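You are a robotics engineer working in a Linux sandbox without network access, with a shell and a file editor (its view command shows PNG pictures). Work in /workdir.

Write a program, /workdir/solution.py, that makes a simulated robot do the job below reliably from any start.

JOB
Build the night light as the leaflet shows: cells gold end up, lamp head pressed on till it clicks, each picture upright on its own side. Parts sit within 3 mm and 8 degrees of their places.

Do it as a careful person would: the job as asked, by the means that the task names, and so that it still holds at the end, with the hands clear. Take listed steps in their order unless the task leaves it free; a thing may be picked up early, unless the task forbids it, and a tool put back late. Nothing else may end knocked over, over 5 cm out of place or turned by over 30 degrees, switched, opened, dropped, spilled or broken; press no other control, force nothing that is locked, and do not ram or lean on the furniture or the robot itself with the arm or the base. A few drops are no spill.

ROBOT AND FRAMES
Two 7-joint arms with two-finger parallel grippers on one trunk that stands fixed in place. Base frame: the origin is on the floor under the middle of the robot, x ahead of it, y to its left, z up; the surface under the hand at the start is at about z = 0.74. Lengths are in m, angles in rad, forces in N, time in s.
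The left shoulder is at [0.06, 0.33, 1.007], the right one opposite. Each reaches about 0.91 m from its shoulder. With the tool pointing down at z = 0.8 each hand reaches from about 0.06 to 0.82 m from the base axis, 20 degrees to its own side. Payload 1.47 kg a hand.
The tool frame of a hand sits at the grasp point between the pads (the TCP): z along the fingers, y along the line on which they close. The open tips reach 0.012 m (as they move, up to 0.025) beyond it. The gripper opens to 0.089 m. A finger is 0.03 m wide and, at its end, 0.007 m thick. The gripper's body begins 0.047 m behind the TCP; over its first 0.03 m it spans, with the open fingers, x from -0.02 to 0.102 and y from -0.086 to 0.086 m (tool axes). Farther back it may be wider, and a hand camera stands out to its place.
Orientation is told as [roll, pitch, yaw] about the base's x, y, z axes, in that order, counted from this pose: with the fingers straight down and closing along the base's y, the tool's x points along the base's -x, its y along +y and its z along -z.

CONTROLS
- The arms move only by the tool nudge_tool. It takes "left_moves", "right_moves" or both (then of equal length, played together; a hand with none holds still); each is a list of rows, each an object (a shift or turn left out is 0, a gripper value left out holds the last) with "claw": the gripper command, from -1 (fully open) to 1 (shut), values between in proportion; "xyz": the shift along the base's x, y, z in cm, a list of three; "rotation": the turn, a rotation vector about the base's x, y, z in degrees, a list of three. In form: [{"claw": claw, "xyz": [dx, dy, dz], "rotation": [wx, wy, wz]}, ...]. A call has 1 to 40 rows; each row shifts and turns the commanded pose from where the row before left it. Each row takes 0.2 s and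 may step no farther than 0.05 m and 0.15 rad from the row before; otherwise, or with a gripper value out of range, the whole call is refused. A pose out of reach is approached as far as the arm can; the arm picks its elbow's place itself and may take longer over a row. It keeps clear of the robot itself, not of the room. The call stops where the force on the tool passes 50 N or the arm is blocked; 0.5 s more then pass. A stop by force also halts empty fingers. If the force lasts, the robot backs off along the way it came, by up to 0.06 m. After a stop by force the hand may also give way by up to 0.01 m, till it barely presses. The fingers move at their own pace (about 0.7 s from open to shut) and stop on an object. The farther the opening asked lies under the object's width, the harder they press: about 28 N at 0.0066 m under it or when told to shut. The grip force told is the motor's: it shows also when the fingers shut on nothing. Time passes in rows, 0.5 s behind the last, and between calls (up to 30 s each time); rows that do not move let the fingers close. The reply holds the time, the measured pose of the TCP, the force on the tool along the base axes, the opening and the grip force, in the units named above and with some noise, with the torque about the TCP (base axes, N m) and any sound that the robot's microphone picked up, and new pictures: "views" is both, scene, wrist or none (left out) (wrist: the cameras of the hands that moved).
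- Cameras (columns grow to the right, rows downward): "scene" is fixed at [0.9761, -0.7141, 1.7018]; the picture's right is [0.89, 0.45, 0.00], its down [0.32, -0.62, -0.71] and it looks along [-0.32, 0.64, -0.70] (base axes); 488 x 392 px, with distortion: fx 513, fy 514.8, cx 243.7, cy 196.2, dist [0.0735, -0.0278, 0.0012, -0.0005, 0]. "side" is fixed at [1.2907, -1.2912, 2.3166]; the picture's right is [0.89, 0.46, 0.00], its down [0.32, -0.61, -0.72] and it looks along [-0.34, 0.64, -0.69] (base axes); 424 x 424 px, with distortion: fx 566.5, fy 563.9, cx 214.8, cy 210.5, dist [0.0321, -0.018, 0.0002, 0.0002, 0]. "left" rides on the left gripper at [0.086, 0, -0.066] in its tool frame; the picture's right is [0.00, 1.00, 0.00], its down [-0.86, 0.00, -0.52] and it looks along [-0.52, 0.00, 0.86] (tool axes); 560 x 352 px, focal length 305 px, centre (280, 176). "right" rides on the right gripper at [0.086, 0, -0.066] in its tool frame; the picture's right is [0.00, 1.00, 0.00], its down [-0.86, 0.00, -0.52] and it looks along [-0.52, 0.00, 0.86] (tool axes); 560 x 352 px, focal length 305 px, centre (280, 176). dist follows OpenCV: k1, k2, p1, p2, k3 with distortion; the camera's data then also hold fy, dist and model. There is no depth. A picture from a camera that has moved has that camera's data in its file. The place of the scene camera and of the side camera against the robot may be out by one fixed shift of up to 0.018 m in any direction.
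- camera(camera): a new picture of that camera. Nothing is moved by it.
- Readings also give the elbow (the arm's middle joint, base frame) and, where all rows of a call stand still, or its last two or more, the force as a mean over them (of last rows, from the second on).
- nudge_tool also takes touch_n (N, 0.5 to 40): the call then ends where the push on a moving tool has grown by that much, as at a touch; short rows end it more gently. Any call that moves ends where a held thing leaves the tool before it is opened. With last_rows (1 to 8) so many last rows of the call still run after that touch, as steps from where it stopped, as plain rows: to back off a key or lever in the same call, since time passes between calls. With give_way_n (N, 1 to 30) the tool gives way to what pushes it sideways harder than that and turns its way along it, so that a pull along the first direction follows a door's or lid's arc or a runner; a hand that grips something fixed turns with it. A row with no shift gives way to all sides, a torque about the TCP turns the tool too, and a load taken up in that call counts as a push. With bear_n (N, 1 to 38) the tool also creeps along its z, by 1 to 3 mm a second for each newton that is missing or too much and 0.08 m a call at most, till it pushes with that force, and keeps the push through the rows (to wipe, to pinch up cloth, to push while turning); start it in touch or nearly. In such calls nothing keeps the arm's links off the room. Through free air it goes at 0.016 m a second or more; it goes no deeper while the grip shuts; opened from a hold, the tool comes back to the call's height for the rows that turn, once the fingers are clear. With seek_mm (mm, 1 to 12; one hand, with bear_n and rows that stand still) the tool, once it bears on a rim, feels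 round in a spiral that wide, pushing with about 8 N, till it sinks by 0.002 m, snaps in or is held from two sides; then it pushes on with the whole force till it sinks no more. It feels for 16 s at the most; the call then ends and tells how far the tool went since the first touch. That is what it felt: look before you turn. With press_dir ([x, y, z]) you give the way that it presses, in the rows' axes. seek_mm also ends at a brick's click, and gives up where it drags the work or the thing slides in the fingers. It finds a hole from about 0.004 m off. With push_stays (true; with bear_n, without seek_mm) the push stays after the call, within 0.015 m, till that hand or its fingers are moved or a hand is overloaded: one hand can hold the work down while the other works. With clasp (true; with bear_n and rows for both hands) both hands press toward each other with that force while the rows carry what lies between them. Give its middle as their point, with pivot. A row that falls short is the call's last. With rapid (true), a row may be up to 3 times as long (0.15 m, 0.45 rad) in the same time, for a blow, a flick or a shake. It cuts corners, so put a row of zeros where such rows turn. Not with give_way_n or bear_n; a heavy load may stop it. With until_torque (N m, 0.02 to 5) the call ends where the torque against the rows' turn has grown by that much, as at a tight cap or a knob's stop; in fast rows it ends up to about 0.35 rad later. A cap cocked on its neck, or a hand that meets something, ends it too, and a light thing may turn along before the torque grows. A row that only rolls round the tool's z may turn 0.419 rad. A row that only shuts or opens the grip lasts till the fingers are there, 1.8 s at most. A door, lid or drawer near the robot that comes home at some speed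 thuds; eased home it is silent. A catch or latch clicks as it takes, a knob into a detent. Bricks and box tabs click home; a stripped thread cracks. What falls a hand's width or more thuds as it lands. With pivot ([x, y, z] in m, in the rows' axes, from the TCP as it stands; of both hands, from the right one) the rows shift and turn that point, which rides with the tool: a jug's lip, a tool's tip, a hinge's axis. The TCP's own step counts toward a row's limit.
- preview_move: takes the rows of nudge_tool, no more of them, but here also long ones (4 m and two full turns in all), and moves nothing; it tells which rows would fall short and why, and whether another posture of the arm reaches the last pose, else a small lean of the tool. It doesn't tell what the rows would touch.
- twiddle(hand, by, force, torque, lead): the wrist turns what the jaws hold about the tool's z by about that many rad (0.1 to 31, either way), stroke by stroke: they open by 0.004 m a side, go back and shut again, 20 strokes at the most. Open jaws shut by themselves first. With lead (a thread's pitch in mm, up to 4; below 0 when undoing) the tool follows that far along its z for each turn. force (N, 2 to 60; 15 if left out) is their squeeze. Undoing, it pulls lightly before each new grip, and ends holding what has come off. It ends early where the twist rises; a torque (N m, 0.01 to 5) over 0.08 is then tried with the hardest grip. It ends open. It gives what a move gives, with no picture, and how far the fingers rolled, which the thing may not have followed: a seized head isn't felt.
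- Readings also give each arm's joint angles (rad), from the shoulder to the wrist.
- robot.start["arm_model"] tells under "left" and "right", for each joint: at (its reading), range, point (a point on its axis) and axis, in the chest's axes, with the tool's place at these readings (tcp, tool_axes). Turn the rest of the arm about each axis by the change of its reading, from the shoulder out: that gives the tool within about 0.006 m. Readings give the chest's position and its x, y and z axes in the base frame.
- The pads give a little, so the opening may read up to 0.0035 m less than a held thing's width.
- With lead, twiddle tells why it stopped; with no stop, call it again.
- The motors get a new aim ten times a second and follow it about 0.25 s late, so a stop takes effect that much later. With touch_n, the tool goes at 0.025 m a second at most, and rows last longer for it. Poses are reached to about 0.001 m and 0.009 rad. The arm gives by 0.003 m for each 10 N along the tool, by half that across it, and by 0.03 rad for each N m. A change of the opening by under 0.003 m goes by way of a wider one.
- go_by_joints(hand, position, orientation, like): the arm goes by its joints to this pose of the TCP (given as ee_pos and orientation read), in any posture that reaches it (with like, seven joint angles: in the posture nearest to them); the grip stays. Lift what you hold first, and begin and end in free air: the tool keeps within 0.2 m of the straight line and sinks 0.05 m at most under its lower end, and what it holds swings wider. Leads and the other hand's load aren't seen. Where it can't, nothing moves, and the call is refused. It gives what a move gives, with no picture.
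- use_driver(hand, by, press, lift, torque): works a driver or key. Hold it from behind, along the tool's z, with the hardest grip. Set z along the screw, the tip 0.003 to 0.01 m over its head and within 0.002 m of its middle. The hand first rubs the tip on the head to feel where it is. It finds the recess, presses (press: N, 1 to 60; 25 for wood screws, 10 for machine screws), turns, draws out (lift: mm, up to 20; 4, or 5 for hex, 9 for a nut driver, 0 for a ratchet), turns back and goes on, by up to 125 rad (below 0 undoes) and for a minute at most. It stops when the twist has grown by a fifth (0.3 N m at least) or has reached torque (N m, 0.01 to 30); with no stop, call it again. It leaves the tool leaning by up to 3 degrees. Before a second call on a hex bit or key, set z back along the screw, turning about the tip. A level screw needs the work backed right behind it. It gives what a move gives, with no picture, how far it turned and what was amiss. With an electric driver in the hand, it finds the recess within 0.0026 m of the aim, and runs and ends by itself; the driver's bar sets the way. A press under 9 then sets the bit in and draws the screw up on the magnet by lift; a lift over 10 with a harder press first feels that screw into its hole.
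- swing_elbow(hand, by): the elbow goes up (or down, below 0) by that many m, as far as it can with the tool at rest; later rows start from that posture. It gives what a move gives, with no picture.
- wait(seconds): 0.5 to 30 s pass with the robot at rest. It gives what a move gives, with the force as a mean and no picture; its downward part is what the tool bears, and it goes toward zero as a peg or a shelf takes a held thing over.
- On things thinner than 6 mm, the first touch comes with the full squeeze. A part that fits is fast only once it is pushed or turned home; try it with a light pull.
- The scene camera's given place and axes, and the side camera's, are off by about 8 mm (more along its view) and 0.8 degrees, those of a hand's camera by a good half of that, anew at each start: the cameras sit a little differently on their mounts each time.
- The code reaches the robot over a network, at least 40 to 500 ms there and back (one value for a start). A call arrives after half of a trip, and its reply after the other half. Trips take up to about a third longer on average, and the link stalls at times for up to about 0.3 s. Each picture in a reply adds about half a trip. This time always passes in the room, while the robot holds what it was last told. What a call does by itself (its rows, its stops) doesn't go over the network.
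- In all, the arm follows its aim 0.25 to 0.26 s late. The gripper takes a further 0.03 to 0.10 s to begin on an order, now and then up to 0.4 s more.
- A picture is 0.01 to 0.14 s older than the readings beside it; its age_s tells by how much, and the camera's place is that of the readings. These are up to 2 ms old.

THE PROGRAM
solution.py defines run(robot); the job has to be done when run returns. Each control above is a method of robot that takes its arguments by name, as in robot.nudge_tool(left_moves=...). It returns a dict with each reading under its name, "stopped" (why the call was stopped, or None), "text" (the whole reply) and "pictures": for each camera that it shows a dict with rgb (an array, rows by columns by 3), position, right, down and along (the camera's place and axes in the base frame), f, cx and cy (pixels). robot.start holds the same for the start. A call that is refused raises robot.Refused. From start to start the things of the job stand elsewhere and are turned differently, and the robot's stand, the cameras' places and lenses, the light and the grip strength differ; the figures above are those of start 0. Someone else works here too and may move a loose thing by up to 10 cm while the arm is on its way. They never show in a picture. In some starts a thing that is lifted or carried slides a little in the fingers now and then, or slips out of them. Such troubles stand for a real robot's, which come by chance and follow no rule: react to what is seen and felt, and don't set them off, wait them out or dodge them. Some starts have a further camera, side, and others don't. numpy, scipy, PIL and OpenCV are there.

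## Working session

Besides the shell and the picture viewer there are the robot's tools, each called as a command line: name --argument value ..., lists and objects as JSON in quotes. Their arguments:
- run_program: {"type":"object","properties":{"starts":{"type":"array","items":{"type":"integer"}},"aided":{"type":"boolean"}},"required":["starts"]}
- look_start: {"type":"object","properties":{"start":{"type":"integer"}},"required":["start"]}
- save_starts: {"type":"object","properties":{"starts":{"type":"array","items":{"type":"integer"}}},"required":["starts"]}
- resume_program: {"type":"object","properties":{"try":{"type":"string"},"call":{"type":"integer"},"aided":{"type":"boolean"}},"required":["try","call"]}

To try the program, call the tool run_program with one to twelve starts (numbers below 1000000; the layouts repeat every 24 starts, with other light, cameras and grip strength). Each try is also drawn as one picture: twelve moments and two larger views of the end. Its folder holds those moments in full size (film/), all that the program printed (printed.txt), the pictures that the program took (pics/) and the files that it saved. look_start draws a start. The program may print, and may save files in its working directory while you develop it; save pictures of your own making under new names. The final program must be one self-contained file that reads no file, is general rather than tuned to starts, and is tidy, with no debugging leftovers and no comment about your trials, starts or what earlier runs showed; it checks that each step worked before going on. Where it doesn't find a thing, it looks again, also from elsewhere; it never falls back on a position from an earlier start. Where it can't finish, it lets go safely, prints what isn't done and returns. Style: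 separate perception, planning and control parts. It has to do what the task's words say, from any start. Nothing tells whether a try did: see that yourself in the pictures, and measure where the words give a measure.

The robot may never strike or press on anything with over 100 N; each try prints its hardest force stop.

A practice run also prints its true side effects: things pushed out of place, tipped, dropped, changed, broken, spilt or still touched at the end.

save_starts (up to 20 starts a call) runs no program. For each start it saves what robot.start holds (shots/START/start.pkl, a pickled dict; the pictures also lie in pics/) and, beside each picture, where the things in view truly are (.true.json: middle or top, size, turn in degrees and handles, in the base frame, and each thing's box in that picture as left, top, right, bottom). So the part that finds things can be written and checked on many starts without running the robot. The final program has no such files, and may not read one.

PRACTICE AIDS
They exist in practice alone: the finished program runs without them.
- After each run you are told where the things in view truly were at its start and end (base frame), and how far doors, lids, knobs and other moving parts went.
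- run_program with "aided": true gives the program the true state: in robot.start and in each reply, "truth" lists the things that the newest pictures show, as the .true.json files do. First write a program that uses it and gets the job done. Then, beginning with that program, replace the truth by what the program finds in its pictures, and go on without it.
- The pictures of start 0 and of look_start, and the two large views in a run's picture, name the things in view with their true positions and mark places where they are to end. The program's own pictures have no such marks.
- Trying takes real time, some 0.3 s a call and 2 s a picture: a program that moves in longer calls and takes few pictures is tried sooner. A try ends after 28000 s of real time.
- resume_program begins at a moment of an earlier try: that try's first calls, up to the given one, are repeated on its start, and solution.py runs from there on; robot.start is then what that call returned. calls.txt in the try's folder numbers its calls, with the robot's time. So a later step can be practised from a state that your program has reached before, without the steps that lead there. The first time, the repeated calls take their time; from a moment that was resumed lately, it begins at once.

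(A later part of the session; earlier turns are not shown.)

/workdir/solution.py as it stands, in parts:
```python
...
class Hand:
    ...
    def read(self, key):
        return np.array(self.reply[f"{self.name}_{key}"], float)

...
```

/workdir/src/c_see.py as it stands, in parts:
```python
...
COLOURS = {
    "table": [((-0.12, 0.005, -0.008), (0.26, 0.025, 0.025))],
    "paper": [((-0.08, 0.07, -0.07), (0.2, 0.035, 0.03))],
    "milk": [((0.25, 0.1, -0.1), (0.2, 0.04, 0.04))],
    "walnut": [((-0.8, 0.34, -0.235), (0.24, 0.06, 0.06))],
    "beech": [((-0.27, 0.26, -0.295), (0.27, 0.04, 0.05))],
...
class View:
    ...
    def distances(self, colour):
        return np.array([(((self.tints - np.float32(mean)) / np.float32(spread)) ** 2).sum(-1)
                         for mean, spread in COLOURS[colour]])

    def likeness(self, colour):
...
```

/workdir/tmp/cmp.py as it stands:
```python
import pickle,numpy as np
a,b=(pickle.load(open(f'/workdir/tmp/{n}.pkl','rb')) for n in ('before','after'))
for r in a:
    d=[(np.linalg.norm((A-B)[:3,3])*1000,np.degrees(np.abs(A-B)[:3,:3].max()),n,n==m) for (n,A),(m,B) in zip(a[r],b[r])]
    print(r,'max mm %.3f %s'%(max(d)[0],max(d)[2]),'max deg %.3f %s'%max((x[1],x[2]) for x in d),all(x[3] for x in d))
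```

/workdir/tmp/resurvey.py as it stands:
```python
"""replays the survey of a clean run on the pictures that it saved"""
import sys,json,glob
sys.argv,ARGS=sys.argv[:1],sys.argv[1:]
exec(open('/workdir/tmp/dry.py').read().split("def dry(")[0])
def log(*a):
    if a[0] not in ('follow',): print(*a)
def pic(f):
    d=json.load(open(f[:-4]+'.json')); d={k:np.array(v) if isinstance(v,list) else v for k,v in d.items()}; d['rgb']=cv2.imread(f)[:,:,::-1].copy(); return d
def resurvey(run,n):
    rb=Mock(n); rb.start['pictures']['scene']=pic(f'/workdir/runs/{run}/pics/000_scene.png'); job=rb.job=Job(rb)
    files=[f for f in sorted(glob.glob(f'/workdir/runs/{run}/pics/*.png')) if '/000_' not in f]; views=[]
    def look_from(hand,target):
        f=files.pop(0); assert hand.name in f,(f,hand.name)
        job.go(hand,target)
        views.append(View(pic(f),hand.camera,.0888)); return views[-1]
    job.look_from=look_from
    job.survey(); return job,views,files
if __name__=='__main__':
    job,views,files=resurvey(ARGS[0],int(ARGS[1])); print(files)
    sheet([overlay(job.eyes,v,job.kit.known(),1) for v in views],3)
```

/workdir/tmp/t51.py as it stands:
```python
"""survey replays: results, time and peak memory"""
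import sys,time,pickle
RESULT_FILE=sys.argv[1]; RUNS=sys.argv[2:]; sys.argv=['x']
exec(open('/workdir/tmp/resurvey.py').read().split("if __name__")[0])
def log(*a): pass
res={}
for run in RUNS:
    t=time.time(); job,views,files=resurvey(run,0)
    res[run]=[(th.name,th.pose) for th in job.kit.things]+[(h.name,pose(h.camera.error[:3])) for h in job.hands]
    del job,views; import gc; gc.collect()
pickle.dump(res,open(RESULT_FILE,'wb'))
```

View /workdir/tmp/m.png

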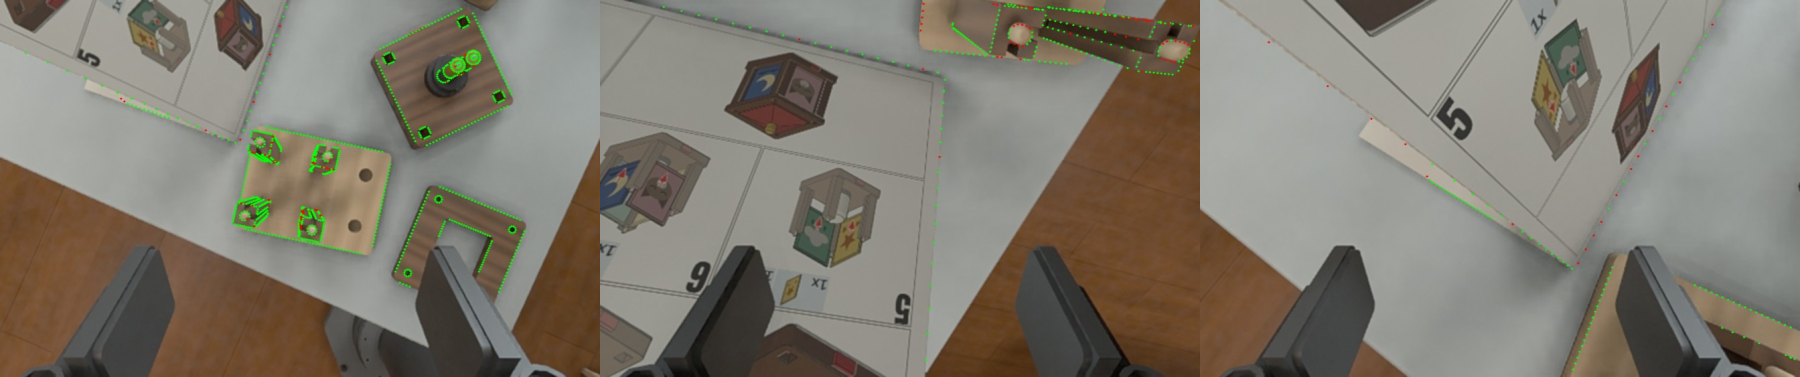

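```bash
cd /workdir; python3 - <<'EOF'
p='src/c_see.py'; s=open(p).read()
def sub(a,b):
    global s
    assert s.count(a)==1,a
    s=s.replace(a,b)
sub('''        return np.array([(((self.tints - np.float32(mean)) / np.float32(spread)) ** 2).sum(-1)
                         for mean, spread in COLOURS[colour]])
''','''        planes = cv2.split(np.float32(self.tints))
        return np.array([sum(((plane - mean) / spread) ** 2 for plane, mean, spread in zip(planes, *model))
                         for model in COLOURS[colour]])
''')
open(p,'w').write(s)
EOF
timeout 400 python3 tmp/t51.py tmp/after.pkl 026_start{191,192,193,194,195,196,197,198,199,200,201,202} 2>&1 | tail -3; python3 tmp/cmp.py | cut -c1-70 | sort -k4 | tail -2; timeout 170 python3 tmp/t50.py 2>&1 | tail -4; python3 tmp/clean.py; python3 tmp/unused.py; cp solution.py tmp/clean_v9.py; rm -r src_v9; cp -r src src_v9; diff tmp/clean_v8.py solution.py | grep -c '^[<>]'
```

```text
026_start200 23 s anon 179364 kB peak 250508 kB
026_start201 30 s anon 179572 kB peak 250508 kB
026_start202 27 s anon 199704 kB peak 250508 kB
026_start201 max mm 0.000 top frame max deg 0.000 top frame True
026_start202 max mm 0.000 top frame max deg 0.000 top frame True
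star panel anon 222864 kB file 51380 kB peak 306888 kB
17.912577867507935 {'candidates': 26, 'scan': 17, 'fit': 7, 'support': 1, 'confidence': 5, 'calibrate': 1, 'guesses': 69} [array([ 0.705, -0.016,  0.746])]
roof anon 196472 kB file 51380 kB peak 317676 kB
17.036301136016846 {'candidates': 26, 'scan': 17, 'fit': 7, 'support': 1, 'confidence': 5, 'calibrate': 1, 'guesses': 74} [array([ 0.646, -0.164,  0.74 ])]
2451 lines; longest 120
long lines 0
221
```

```bash
cd /workdir; timeout 200 python3 -m cProfile -s tottime tmp/t51.py /tmp/x.pkl 026_start191 2>&1 | head -24 | cut -c1-150; python3 - <<'EOF'
import numpy as np,time,cv2
print(np.__version__,cv2.__version__)
for scale in (1,1e-5):
    a=np.float16(np.random.rand(352,560,3)*scale); t=time.time()
    for i in range(20): b=np.asarray(a,np.float32)
    print(scale,(time.time()-t)/20*1000,'ms')
    t=time.time()
    for i in range(20): c=np.float16(b)
    print(scale,(time.time()-t)/20*1000,'ms to half')
EOF
```

```text
026_start191 23 s anon 156572 kB peak 229348 kB
         4751268 function calls (4423672 primitive calls) in 23.391 seconds

   Ordered by: internal time

   ncalls  tottime  percall  cumtime  percall filename:lineno(function)
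   176529    2.684    0.000    2.684    0.000 {built-in method numpy.asarray}
    34873    1.915    0.000    1.927    0.000 a_head.py:62(apply)
    23755    1.603    0.000    3.393    0.000 c_see.py:151(hidden)
    16987    1.566    0.000    3.502    0.000 c_see.py:82(project)
   186224    1.385    0.000    1.385    0.000 {method 'reduce' of 'numpy.ufunc' objects}
     5010    0.927    0.000    0.927    0.000 {remap}
       90    0.873    0.010    7.469    0.083 c_see.py:301(scan)
      402    0.802    0.002    1.137    0.003 c_see.py:131(slopes)
   132571    0.461    0.000    0.850    0.000 b_kit.py:76(placed)
   173055    0.440    0.000    0.440    0.000 {method 'copy' of 'numpy.ndarray' objects}
      299    0.424    0.001    0.827    0.003 c_see.py:107(distances)
    39527    0.411    0.000    0.411    0.000 {Rodrigues}
573304/263904    0.382    0.000    0.382    0.000 b_kit.py:287(pose)
    63683    0.381    0.000    0.699    0.000 _linalg.py:2623(norm)
    42453    0.376    0.000    0.376    0.000 {built-in method numpy.array}
      935    0.359    0.000    1.206    0.001 c_see.py:112(likeness)
     9757    0.354    0.000    2.808    0.000 c_see.py:482(layer)
     7907    0.344    0.000    1.443    0.000 b_kit.py:319(solids_of)
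2.3.5 4.12.0
1 0.7231593132019043 ms
1 1.3017892837524414 ms to half
1e-05 7.097446918487549 ms
1e-05 1.759803295135498 ms to half
```

run_program --starts '[222,223,224,225,226,227,228,229,230,231,232,233]'

```text
start 222: the program ran to its end; ended at 551 s after 276 calls; force stops 0; side effects: none; picture: runs/029_start222/film.png
truly, at the start (base frame, m): night light base middle [0.567, 0.047, 0.759], turned -39.0 degrees; battery cell middle [0.428, 0.188, 0.77], turned -47.0 degrees; battery cell middle [0.469, 0.144, 0.77], turned -47.0 degrees; grooved post middle [0.468, 0.226, 0.812], turned -47.0 degrees; grooved post middle [0.509, 0.182, 0.812], turned -47.0 degrees; grooved post middle [0.509, 0.263, 0.812], turned -137.0 degrees; grooved post middle [0.549, 0.219, 0.812], turned 43.0 degrees; cat panel middle [0.769, -0.033, 0.8], turned -52.0 degrees; moon panel middle [0.705, -0.082, 0.8], turned -52.0 degrees; cloud panel middle [0.8, -0.008, 0.8], turned -52.0 degrees; star panel middle [0.737, -0.057, 0.8], turned -52.0 degrees; top frame middle [0.371, 0.051, 0.745], turned -45.0 degrees; lantern roof middle [0.603, -0.195, 0.764], turned 135.0 degrees; lamp head middle [0.452, -0.115, 0.771], turned -25.0 degrees; post holder middle [0.489, 0.203, 0.749], turned -47.0 degrees; panel holder middle [0.753, -0.046, 0.755], turned -52.0 degrees
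truly, at the end (base frame, m): night light base middle [0.567, 0.047, 0.759], turned -39.0 degrees; battery cell middle [0.562, 0.055, 0.784], turned 50.0 degrees; battery cell middle [0.576, 0.044, 0.784], turned 84.0 degrees; grooved post middle [0.562, 0.115, 0.813], turned -129.0 degrees; grooved post middle [0.502, 0.043, 0.813], turned -39.0 degrees; grooved post middle [0.635, 0.056, 0.813], turned 141.0 degrees; grooved post middle [0.575, -0.017, 0.813], turned 50.0 degrees; cat panel middle [0.538, 0.013, 0.814], turned -40.0 degrees; moon panel middle [0.605, 0.019, 0.814], turned 51.0 degrees; cloud panel middle [0.599, 0.085, 0.814], turned -39.0 degrees; star panel middle [0.532, 0.079, 0.814], turned 50.0 degrees; top frame middle [0.569, 0.048, 0.875], turned -39.0 degrees; lantern roof middle [0.568, 0.049, 0.896], turned 141.0 degrees; lamp head middle [0.569, 0.049, 0.802], turned -20.0 degrees; post holder middle [0.489, 0.203, 0.749], turned -47.0 degrees
The night light is built.

start 223: the program ran to its end; ended at 520 s after 293 calls; force stops 0; side effects: none; picture: runs/029_start223/film.png
truly, at the start (base frame, m): night light base middle [0.538, -0.01, 0.759], turned -73.0 degrees; battery cell middle [0.588, 0.226, 0.77], turned -101.0 degrees; battery cell middle [0.576, 0.168, 0.77], turned -101.0 degrees; grooved post middle [0.642, 0.215, 0.812], turned -101.0 degrees; grooved post middle [0.63, 0.157, 0.812], turned -101.0 degrees; grooved post middle [0.695, 0.204, 0.812], turned 169.0 degrees; grooved post middle [0.684, 0.146, 0.812], turned -11.0 degrees; cat panel middle [0.639, -0.162, 0.8], turned -88.0 degrees; moon panel middle [0.559, -0.165, 0.8], turned -88.0 degrees; cloud panel middle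 [0.679, -0.161, 0.8], turned -88.0 degrees; star panel middle [0.599, -0.164, 0.8], turned -88.0 degrees; top frame middle [0.449, 0.192, 0.745], turned -83.0 degrees; lantern roof middle [0.452, -0.192, 0.764], turned -104.0 degrees; lamp head middle [0.399, -0.064, 0.771], turned 124.0 degrees; panel holder middle [0.618, -0.164, 0.755], turned -88.0 degrees
truly, at the end (base frame, m): night light base middle [0.537, -0.01, 0.759], turned -73.0 degrees; battery cell middle [0.538, 0.0, 0.784], turned 107.0 degrees; battery cell middle [0.542, -0.016, 0.784], turned 48.0 degrees; grooved post middle [0.481, 0.023, 0.813], turned -73.0 degrees; grooved post middle [0.571, 0.051, 0.813], turned -163.0 degrees; grooved post middle [0.599, -0.039, 0.813], turned 107.0 degrees; grooved post middle [0.509, -0.067, 0.813], turned 17.0 degrees; cat panel middle [0.495, -0.021, 0.814], turned -73.0 degrees; moon panel middle [0.554, -0.053, 0.814], turned -163.0 degrees; cloud panel middle [0.586, 0.007, 0.814], turned -73.0 degrees; star panel middle [0.527, 0.037, 0.814], turned -163.0 degrees; top frame middle [0.541, -0.009, 0.875], turned -73.0 degrees; lantern roof middle [0.541, -0.008, 0.896], turned -73.0 degrees; lamp head middle [0.54, -0.008, 0.802], turned 141.0 degrees
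The night light is built.

start 224: the program ran to its end; ended at 674 s after 300 calls; force stops 0; side effects: none; picture: runs/029_start224/film.png
truly, at the start (base frame, m): night light base middle [0.599, -0.018, 0.759], turned -26.0 degrees; battery cell middle [0.434, 0.146, 0.77], turned -45.0 degrees; battery cell middle [0.476, 0.104, 0.77], turned -45.0 degrees; grooved post middle [0.473, 0.185, 0.812], turned -45.0 degrees; grooved post middle [0.515, 0.143, 0.812], turned -45.0 degrees; grooved post middle [0.512, 0.224, 0.812], turned -135.0 degrees; grooved post middle [0.554, 0.181, 0.812], turned 45.0 degrees; cat panel middle [0.785, -0.114, 0.8], turned -37.0 degrees; moon panel middle [0.737, -0.178, 0.8], turned -37.0 degrees; cloud panel middle [0.809, -0.082, 0.8], turned -37.0 degrees; star panel middle [0.761, -0.146, 0.8], turned -37.0 degrees; top frame middle [0.396, 0.035, 0.745], turned -41.0 degrees; lantern roof middle [0.66, -0.263, 0.764], turned 83.0 degrees; lamp head middle [0.461, -0.12, 0.771], turned -29.0 degrees; post holder middle [0.494, 0.163, 0.749], turned -45.0 degrees; panel holder middle [0.773, -0.131, 0.755], turned -37.0 degrees
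truly, at the end (base frame, m): night light base middle [0.599, -0.018, 0.759], turned -26.0 degrees; battery cell middle [0.592, -0.012, 0.784], turned -146.0 degrees; battery cell middle [0.607, -0.018, 0.784], turned 109.0 degrees; grooved post middle [0.577, 0.048, 0.813], turned -116.0 degrees; grooved post middle [0.536, -0.037, 0.813], turned -26.0 degrees; grooved post middle [0.662, 0.007, 0.813], turned 154.0 degrees; grooved post middle [0.621, -0.078, 0.813], turned 64.0 degrees; cat panel middle [0.578, -0.057, 0.814], turned -26.0 degrees; moon panel middle [0.641, -0.035, 0.814], turned 64.0 degrees; cloud panel middle [0.619, 0.028, 0.814], turned -26.0 degrees; star panel middle [0.556, 0.006, 0.814], turned 64.0 degrees; top frame middle [0.6, -0.015, 0.875], turned -26.0 degrees; lantern roof middle [0.6, -0.014, 0.896], turned 64.0 degrees; lamp head middle [0.599, -0.015, 0.802], turned -9.0 degrees
The night light is built.

start 225: the program ran to its end; ended at 585 s after 338 calls; force stops 0; side effects: none; picture: runs/029_start225/film.png
truly, at the start (base frame, m): night light base middle [0.599, 0.038, 0.759], turned -38.0 degrees; battery cell middle [0.424, 0.177, 0.77], turned -59.0 degrees; battery cell middle [0.455, 0.126, 0.77], turned -59.0 degrees; grooved post middle [0.471, 0.205, 0.812], turned -59.0 degrees; grooved post middle [0.502, 0.154, 0.812], turned -59.0 degrees; grooved post middle [0.519, 0.233, 0.812], turned -149.0 degrees; grooved post middle [0.549, 0.182, 0.812], turned 31.0 degrees; cat panel middle [0.749, -0.025, 0.8], turned -44.0 degrees; moon panel middle [0.693, -0.083, 0.8], turned -44.0 degrees; cloud panel middle [0.777, 0.003, 0.8], turned -44.0 degrees; star panel middle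 [0.721, -0.054, 0.8], turned -44.0 degrees; top frame middle [0.41, 0.004, 0.745], turned -38.0 degrees; lantern roof middle [0.557, -0.153, 0.764], turned -80.0 degrees; lamp head middle [0.744, -0.192, 0.771], turned -160.0 degrees; post holder middle [0.486, 0.178, 0.749], turned -59.0 degrees; panel holder middle [0.735, -0.041, 0.755], turned -44.0 degrees
truly, at the end (base frame, m): night light base middle [0.597, 0.037, 0.759], turned -38.0 degrees; battery cell middle [0.591, 0.044, 0.784], turned 82.0 degrees; battery cell middle [0.605, 0.034, 0.784], turned 83.0 degrees; grooved post middle [0.59, 0.106, 0.813], turned -125.0 degrees; grooved post middle [0.532, 0.031, 0.813], turned -38.0 degrees; grooved post middle [0.664, 0.048, 0.813], turned 141.0 degrees; grooved post middle [0.606, -0.026, 0.813], turned 52.0 degrees; cat panel middle [0.569, 0.003, 0.814], turned -38.0 degrees; moon panel middle [0.634, 0.011, 0.814], turned 52.0 degrees; cloud panel middle [0.627, 0.077, 0.814], turned -38.0 degrees; star panel middle [0.561, 0.069, 0.814], turned 52.0 degrees; top frame middle [0.599, 0.039, 0.875], turned -38.0 degrees; lantern roof middle [0.598, 0.04, 0.896], turned -38.0 degrees; lamp head middle [0.598, 0.04, 0.802], turned -106.0 degrees
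The night light is built.

start 226: the program ran to its end; ended at 616 s after 284 calls; force stops 0; side effects: none; picture: runs/029_start226/film.png
truly, at the start (base frame, m): night light base middle [0.502, 0.071, 0.759], turned -21.0 degrees; battery cell middle [0.388, 0.242, 0.77], turned -50.0 degrees; battery cell middle [0.427, 0.196, 0.77], turned -50.0 degrees; grooved post middle [0.43, 0.277, 0.812], turned -50.0 degrees; grooved post middle [0.469, 0.231, 0.812], turned -50.0 degrees; grooved post middle [0.472, 0.313, 0.812], turned -140.0 degrees; grooved post middle [0.511, 0.267, 0.812], turned 40.0 degrees; cat panel middle [0.693, 0.016, 0.8], turned -53.0 degrees; moon panel middle [0.629, -0.032, 0.8], turned -53.0 degrees; cloud panel middle [0.725, 0.04, 0.8], turned -53.0 degrees; star panel middle [0.661, -0.008, 0.8], turned -53.0 degrees; top frame middle [0.306, 0.116, 0.745], turned -58.0 degrees; lantern roof middle [0.662, -0.224, 0.764], turned -53.0 degrees; lamp head middle [0.376, 0.0, 0.771], turned 80.0 degrees; post holder middle [0.449, 0.253, 0.749], turned -50.0 degrees; panel holder middle [0.677, 0.003, 0.755], turned -53.0 degrees
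truly, at the end (base frame, m): night light base middle [0.502, 0.071, 0.759], turned -21.0 degrees; battery cell middle [0.511, 0.071, 0.784], turned 144.0 degrees; battery cell middle [0.494, 0.077, 0.784], turned -81.0 degrees; grooved post middle [0.475, 0.135, 0.813], turned -112.0 degrees; grooved post middle [0.441, 0.047, 0.813], turned -22.0 degrees; grooved post middle [0.563, 0.101, 0.813], turned 159.0 degrees; grooved post middle [0.529, 0.013, 0.813], turned 68.0 degrees; cat panel middle [0.485, 0.03, 0.814], turned -21.0 degrees; moon panel middle [0.546, 0.057, 0.814], turned -111.0 degrees; cloud panel middle [0.519, 0.117, 0.814], turned -21.0 degrees; star panel middle [0.459, 0.091, 0.814], turned 69.0 degrees; top frame middle [0.503, 0.073, 0.875], turned -21.0 degrees; lantern roof middle [0.503, 0.074, 0.896], turned -21.0 degrees; lamp head middle [0.502, 0.074, 0.802], turned 73.0 degrees; post holder middle [0.449, 0.253, 0.749], turned -50.0 degrees
The night light is built.

start 227: the program ran to its end; ended at 582 s after 323 calls; force stops 0; side effects: none; picture: runs/029_start227/film.png
truly, at the start (base frame, m): night light base middle [0.593, -0.008, 0.759], turned -90.0 degrees; battery cell middle [0.637, 0.181, 0.77], turned -81.0 degrees; battery cell middle [0.646, 0.122, 0.77], turned -81.0 degrees; grooved post middle [0.691, 0.19, 0.812], turned -81.0 degrees; grooved post middle [0.701, 0.131, 0.812], turned -81.0 degrees; grooved post middle [0.745, 0.199, 0.812], turned -171.0 degrees; grooved post middle [0.755, 0.139, 0.812], turned 9.0 degrees; cat panel middle [0.707, -0.206, 0.8], turned -87.0 degrees; moon panel middle [0.627, -0.21, 0.8], turned -87.0 degrees; cloud panel middle [0.747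, -0.204, 0.8], turned -87.0 degrees; star panel middle [0.667, -0.208, 0.8], turned -87.0 degrees; top frame middle [0.526, 0.139, 0.745], turned -95.0 degrees; lantern roof middle [0.49, -0.206, 0.764], turned -104.0 degrees; lamp head middle [0.467, -0.081, 0.771], turned -108.0 degrees; panel holder middle [0.686, -0.208, 0.755], turned -87.0 degrees; post holder middle [0.695, 0.159, 0.749], turned -81.0 degrees
truly, at the end (base frame, m): night light base middle [0.593, -0.007, 0.759], turned -90.0 degrees; battery cell middle [0.596, 0.003, 0.784], turned 150.0 degrees; battery cell middle [0.596, -0.015, 0.784], turned 15.0 degrees; grooved post middle [0.548, 0.041, 0.813], turned -90.0 degrees; grooved post middle [0.642, 0.04, 0.813], turned 179.0 degrees; grooved post middle [0.642, -0.054, 0.813], turned 90.0 degrees; grooved post middle [0.548, -0.053, 0.813], turned 0.0 degrees; cat panel middle [0.548, -0.006, 0.814], turned -90.0 degrees; moon panel middle [0.595, -0.054, 0.814], turned 179.0 degrees; cloud panel middle [0.642, -0.007, 0.814], turned -90.0 degrees; star panel middle [0.596, 0.041, 0.814], turned 180.0 degrees; top frame middle [0.595, -0.006, 0.875], turned 180.0 degrees; lantern roof middle [0.595, -0.006, 0.896], turned -90.0 degrees; lamp head middle [0.595, -0.006, 0.802], turned -93.0 degrees
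The night light is built.

start 228: the program ran to its end; ended at 640 s after 336 calls; force stops 0; side effects: none; picture: runs/029_start228/film.png
truly, at the start (base frame, m): night light base middle [0.548, 0.025, 0.759], turned -92.0 degrees; battery cell middle [0.586, 0.214, 0.77], turned -97.0 degrees; battery cell middle [0.579, 0.154, 0.77], turned -97.0 degrees; grooved post middle [0.641, 0.207, 0.812], turned -97.0 degrees; grooved post middle [0.634, 0.148, 0.812], turned -97.0 degrees; grooved post middle [0.695, 0.201, 0.812], turned 173.0 degrees; grooved post middle [0.689, 0.141, 0.812], turned -7.0 degrees; cat panel middle [0.665, -0.175, 0.8], turned -106.0 degrees; moon panel middle [0.588, -0.153, 0.8], turned -106.0 degrees; cloud panel middle [0.703, -0.187, 0.8], turned -106.0 degrees; star panel middle [0.626, -0.164, 0.8], turned -106.0 degrees; top frame middle [0.45, 0.188, 0.745], turned -103.0 degrees; lantern roof middle [0.457, -0.225, 0.764], turned 43.0 degrees; lamp head middle [0.404, -0.104, 0.771], turned -14.0 degrees; post holder middle [0.636, 0.177, 0.749], turned -97.0 degrees; panel holder middle [0.644, -0.17, 0.755], turned -106.0 degrees
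truly, at the end (base frame, m): night light base middle [0.547, 0.025, 0.759], turned -92.0 degrees; battery cell middle [0.55, 0.034, 0.784], turned 103.0 degrees; battery cell middle [0.55, 0.017, 0.784], turned 28.0 degrees; grooved post middle [0.505, 0.075, 0.813], turned -92.0 degrees; grooved post middle [0.599, 0.071, 0.813], turned 177.0 degrees; grooved post middle [0.596, -0.023, 0.813], turned 88.0 degrees; grooved post middle [0.501, -0.019, 0.813], turned -2.0 degrees; cat panel middle [0.503, 0.027, 0.814], turned -92.0 degrees; moon panel middle [0.549, -0.021, 0.814], turned 177.0 degrees; cloud panel middle [0.597, 0.023, 0.814], turned -92.0 degrees; star panel middle [0.552, 0.072, 0.814], turned 178.0 degrees; top frame middle [0.549, 0.026, 0.876], turned 178.0 degrees; lantern roof middle [0.55, 0.025, 0.896], turned 88.0 degrees; lamp head middle [0.55, 0.026, 0.802], turned -1.0 degrees
The night light is built.

start 229: the program ran to its end; ended at 558 s after 287 calls; force stops 0; side effects: none; picture: runs/029_start229/film.png
truly, at the start (base frame, m): night light base middle [0.483, 0.454, 0.759], turned 7.0 degrees; battery cell middle [0.296, 0.427, 0.77], turned -1.0 degrees; battery cell middle [0.356, 0.426, 0.77], turned -1.0 degrees; grooved post middle [0.297, 0.482, 0.812], turned -1.0 degrees; grooved post middle [0.357, 0.481, 0.812], turned -1.0 degrees; grooved post middle [0.298, 0.537, 0.812], turned -91.0 degrees; grooved post middle [0.358, 0.536, 0.812], turned 89.0 degrees; cat panel middle [0.667, 0.508, 0.8], turned -2.0 degrees; moon panel middle [0.665, 0.428, 0.8], turned -2.0 degrees; cloud panel middle [0.669, 0.548, 0.8], turned -2.0 degrees; star panel middle [0.666, 0.468, 0.8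], turned -2.0 degrees; top frame middle [0.353, 0.289, 0.745], turned -160.0 degrees; lantern roof middle [0.717, 0.333, 0.764], turned 37.0 degrees; lamp head middle [0.517, 0.306, 0.771], turned -120.0 degrees; post holder middle [0.328, 0.48, 0.749], turned -1.0 degrees; night light leaflet middle [0.481, 0.746, 0.873], turned -14.0 degrees
truly, at the end (base frame, m): night light base middle [0.483, 0.454, 0.759], turned 7.0 degrees; battery cell middle [0.49, 0.458, 0.784], turned -53.0 degrees; battery cell middle [0.474, 0.455, 0.784], turned -53.0 degrees; grooved post middle [0.441, 0.405, 0.813], turned 6.0 degrees; grooved post middle [0.43, 0.498, 0.813], turned -85.0 degrees; grooved post middle [0.523, 0.509, 0.813], turned -173.0 degrees; grooved post middle [0.535, 0.416, 0.813], turned 95.0 degrees; cat panel middle [0.488, 0.411, 0.814], turned 7.0 degrees; moon panel middle [0.529, 0.462, 0.814], turned 97.0 degrees; cloud panel middle [0.477, 0.503, 0.814], turned 6.0 degrees; star panel middle [0.436, 0.451, 0.814], turned 97.0 degrees; top frame middle [0.482, 0.455, 0.875], turned -83.0 degrees; lantern roof middle [0.483, 0.456, 0.896], turned 97.0 degrees; lamp head middle [0.482, 0.457, 0.802], turned -98.0 degrees; post holder middle [0.328, 0.48, 0.749], turned -1.0 degrees; night light leaflet middle [0.481, 0.746, 0.873], turned -14.0 degrees
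The night light is built.

start 230: the program ran to its end; ended at 653 s after 303 calls; force stops 0; side effects: none; picture: runs/029_start230/film.png
truly, at the start (base frame, m): night light base middle [0.61, 0.073, 0.759], turned -47.0 degrees; battery cell middle [0.457, 0.203, 0.77], turned -43.0 degrees; battery cell middle [0.502, 0.162, 0.77], turned -43.0 degrees; grooved post middle [0.495, 0.243, 0.812], turned -43.0 degrees; grooved post middle [0.539, 0.203, 0.812], turned -43.0 degrees; grooved post middle [0.532, 0.284, 0.812], turned -133.0 degrees; grooved post middle [0.576, 0.243, 0.812], turned 47.0 degrees; cat panel middle [0.771, -0.027, 0.8], turned -56.0 degrees; moon panel middle [0.705, -0.072, 0.8], turned -56.0 degrees; cloud panel middle [0.804, -0.005, 0.8], turned -56.0 degrees; star panel middle [0.738, -0.05, 0.8], turned -56.0 degrees; top frame middle [0.375, 0.099, 0.745], turned -36.0 degrees; lantern roof middle [0.693, -0.208, 0.764], turned 123.0 degrees; lamp head middle [0.561, -0.108, 0.771], turned -41.0 degrees; post holder middle [0.517, 0.222, 0.749], turned -43.0 degrees; panel holder middle [0.754, -0.04, 0.755], turned -56.0 degrees
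truly, at the end (base frame, m): night light base middle [0.61, 0.072, 0.759], turned -46.0 degrees; battery cell middle [0.606, 0.081, 0.784], turned 58.0 degrees; battery cell middle [0.618, 0.069, 0.784], turned 74.0 degrees; grooved post middle [0.614, 0.142, 0.813], turned -135.0 degrees; grooved post middle [0.546, 0.077, 0.813], turned -46.0 degrees; grooved post middle [0.679, 0.073, 0.813], turned 134.0 degrees; grooved post middle [0.611, 0.008, 0.813], turned 43.0 degrees; cat panel middle [0.577, 0.042, 0.814], turned -46.0 degrees; moon panel middle [0.645, 0.04, 0.814], turned 44.0 degrees; cloud panel middle [0.646, 0.107, 0.814], turned -46.0 degrees; star panel middle [0.58, 0.109, 0.814], turned 44.0 degrees; top frame middle [0.613, 0.073, 0.876], turned -46.0 degrees; lantern roof middle [0.612, 0.075, 0.896], turned 134.0 degrees; lamp head middle [0.612, 0.075, 0.802], turned -28.0 degrees
The night light is built.

start 231: the program ran to its end; ended at 603 s after 293 calls; force stops 0; side effects: none; picture: runs/029_start231/film.png
truly, at the start (base frame, m): night light base middle [0.635, -0.067, 0.759], turned 95.0 degrees; battery cell middle [0.51, 0.086, 0.77], turned -33.0 degrees; battery cell middle [0.561, 0.054, 0.77], turned -33.0 degrees; grooved post middle [0.54, 0.132, 0.812], turned -33.0 degrees; grooved post middle [0.59, 0.1, 0.812], turned -33.0 degrees; grooved post middle [0.57, 0.179, 0.812], turned -123.0 degrees; grooved post middle [0.62, 0.146, 0.812], turned 57.0 degrees; cat panel middle [0.801, -0.128, 0.8], turned -47.0 degrees; moon panel middle [0.742, -0.183, 0.8], turned -47.0 degrees; cloud panel middle [0.83, -0.101, 0.8], turned -47.0 degrees; star panel middle [0.771, -0.156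, 0.8], turned -47.0 degrees; top frame middle [0.438, -0.02, 0.745], turned 47.0 degrees; lantern roof middle [0.728, -0.322, 0.764], turned 64.0 degrees; lamp head middle [0.534, -0.159, 0.771], turned 42.0 degrees; post holder middle [0.565, 0.115, 0.749], turned -33.0 degrees; night light leaflet middle [0.872, 0.118, 0.873], turned -41.0 degrees
truly, at the end (base frame, m): night light base middle [0.635, -0.068, 0.759], turned 95.0 degrees; battery cell middle [0.633, -0.078, 0.784], turned -55.0 degrees; battery cell middle [0.632, -0.06, 0.784], turned -145.0 degrees; grooved post middle [0.581, -0.026, 0.813], turned -86.0 degrees; grooved post middle [0.683, -0.111, 0.813], turned 95.0 degrees; grooved post middle [0.675, -0.018, 0.813], turned -174.0 degrees; grooved post middle [0.589, -0.12, 0.813], turned 6.0 degrees; cat panel middle [0.679, -0.065, 0.814], turned -85.0 degrees; moon panel middle [0.629, -0.023, 0.814], turned 5.0 degrees; cloud panel middle [0.585, -0.073, 0.814], turned -85.0 degrees; star panel middle [0.636, -0.115, 0.814], turned 5.0 degrees; top frame middle [0.633, -0.07, 0.876], turned 5.0 degrees; lantern roof middle [0.632, -0.069, 0.896], turned 95.0 degrees; lamp head middle [0.632, -0.069, 0.802], turned 47.0 degrees
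The night light is built.

start 232: the program ran to its end; ended at 614 s after 302 calls; force stops 0; side effects: none; picture: runs/029_start232/film.png
truly, at the start (base frame, m): night light base middle [0.568, -0.025, 0.759], turned -41.0 degrees; battery cell middle [0.459, 0.165, 0.77], turned -51.0 degrees; battery cell middle [0.497, 0.118, 0.77], turned -51.0 degrees; grooved post middle [0.502, 0.2, 0.812], turned -51.0 degrees; grooved post middle [0.54, 0.153, 0.812], turned -51.0 degrees; grooved post middle [0.545, 0.234, 0.812], turned -141.0 degrees; grooved post middle [0.583, 0.188, 0.812], turned 39.0 degrees; cat panel middle [0.766, -0.072, 0.8], turned -39.0 degrees; moon panel middle [0.716, -0.134, 0.8], turned -39.0 degrees; cloud panel middle [0.791, -0.041, 0.8], turned -39.0 degrees; star panel middle [0.741, -0.103, 0.8], turned -39.0 degrees; top frame middle [0.388, 0.014, 0.745], turned -45.0 degrees; lantern roof middle [0.654, -0.241, 0.764], turned -61.0 degrees; lamp head middle [0.517, -0.162, 0.771], turned 21.0 degrees; post holder middle [0.521, 0.175, 0.749], turned -51.0 degrees; panel holder middle [0.754, -0.089, 0.755], turned -39.0 degrees
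truly, at the end (base frame, m): night light base middle [0.566, -0.026, 0.759], turned -42.0 degrees; battery cell middle [0.561, -0.018, 0.784], turned 48.0 degrees; battery cell middle [0.574, -0.029, 0.784], turned 78.0 degrees; grooved post middle [0.563, 0.043, 0.813], turned -132.0 degrees; grooved post middle [0.501, -0.028, 0.813], turned -42.0 degrees; grooved post middle [0.633, -0.02, 0.813], turned 137.0 degrees; grooved post middle [0.571, -0.09, 0.813], turned 49.0 degrees; cat panel middle [0.536, -0.059, 0.814], turned -42.0 degrees; moon panel middle [0.602, -0.055, 0.814], turned 49.0 degrees; cloud panel middle [0.598, 0.012, 0.814], turned -41.0 degrees; star panel middle [0.531, 0.008, 0.814], turned 48.0 degrees; top frame middle [0.568, -0.025, 0.875], turned -41.0 degrees; lantern roof middle [0.568, -0.024, 0.896], turned -41.0 degrees; lamp head middle [0.567, -0.024, 0.802], turned 39.0 degrees
The night light is built.

start 233: the program ran to its end; ended at 607 s after 308 calls; force stops 0; side effects: none; picture: runs/029_start233/film.png
truly, at the start (base frame, m): night light base middle [0.64, 0.009, 0.759], turned -98.0 degrees; battery cell middle [0.463, 0.138, 0.77], turned -45.0 degrees; battery cell middle [0.506, 0.096, 0.77], turned -45.0 degrees; grooved post middle [0.502, 0.177, 0.812], turned -45.0 degrees; grooved post middle [0.544, 0.135, 0.812], turned -45.0 degrees; grooved post middle [0.541, 0.216, 0.812], turned -135.0 degrees; grooved post middle [0.583, 0.173, 0.812], turned 45.0 degrees; cat panel middle [0.763, -0.111, 0.8], turned -46.0 degrees; moon panel middle [0.706, -0.166, 0.8], turned -46.0 degrees; cloud panel middle [0.792, -0.083, 0.8], turned -46.0 degrees; star panel middle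 [0.735, -0.139, 0.8], turned -46.0 degrees; top frame middle [0.397, 0.032, 0.745], turned 51.0 degrees; lantern roof middle [0.674, -0.281, 0.764], turned -100.0 degrees; lamp head middle [0.495, -0.088, 0.771], turned 59.0 degrees; post holder middle [0.523, 0.155, 0.749], turned -45.0 degrees; night light leaflet middle [0.792, 0.216, 0.873], turned -34.0 degrees
truly, at the end (base frame, m): night light base middle [0.64, 0.009, 0.759], turned -98.0 degrees; battery cell middle [0.644, 0.017, 0.784], turned 141.0 degrees; battery cell middle [0.641, 0.001, 0.784], turned -9.0 degrees; grooved post middle [0.603, 0.062, 0.813], turned -97.0 degrees; grooved post middle [0.59, -0.031, 0.813], turned -9.0 degrees; grooved post middle [0.696, 0.049, 0.813], turned 172.0 degrees; grooved post middle [0.683, -0.044, 0.813], turned 82.0 degrees; cat panel middle [0.596, 0.015, 0.814], turned 82.0 degrees; moon panel middle [0.636, -0.038, 0.814], turned -8.0 degrees; cloud panel middle [0.689, 0.002, 0.814], turned -98.0 degrees; star panel middle [0.65, 0.056, 0.814], turned -8.0 degrees; top frame middle [0.644, 0.008, 0.875], turned -8.0 degrees; lantern roof middle [0.644, 0.009, 0.896], turned -98.0 degrees; lamp head middle [0.643, 0.009, 0.802], turned 80.0 degrees
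The night light is built.
```

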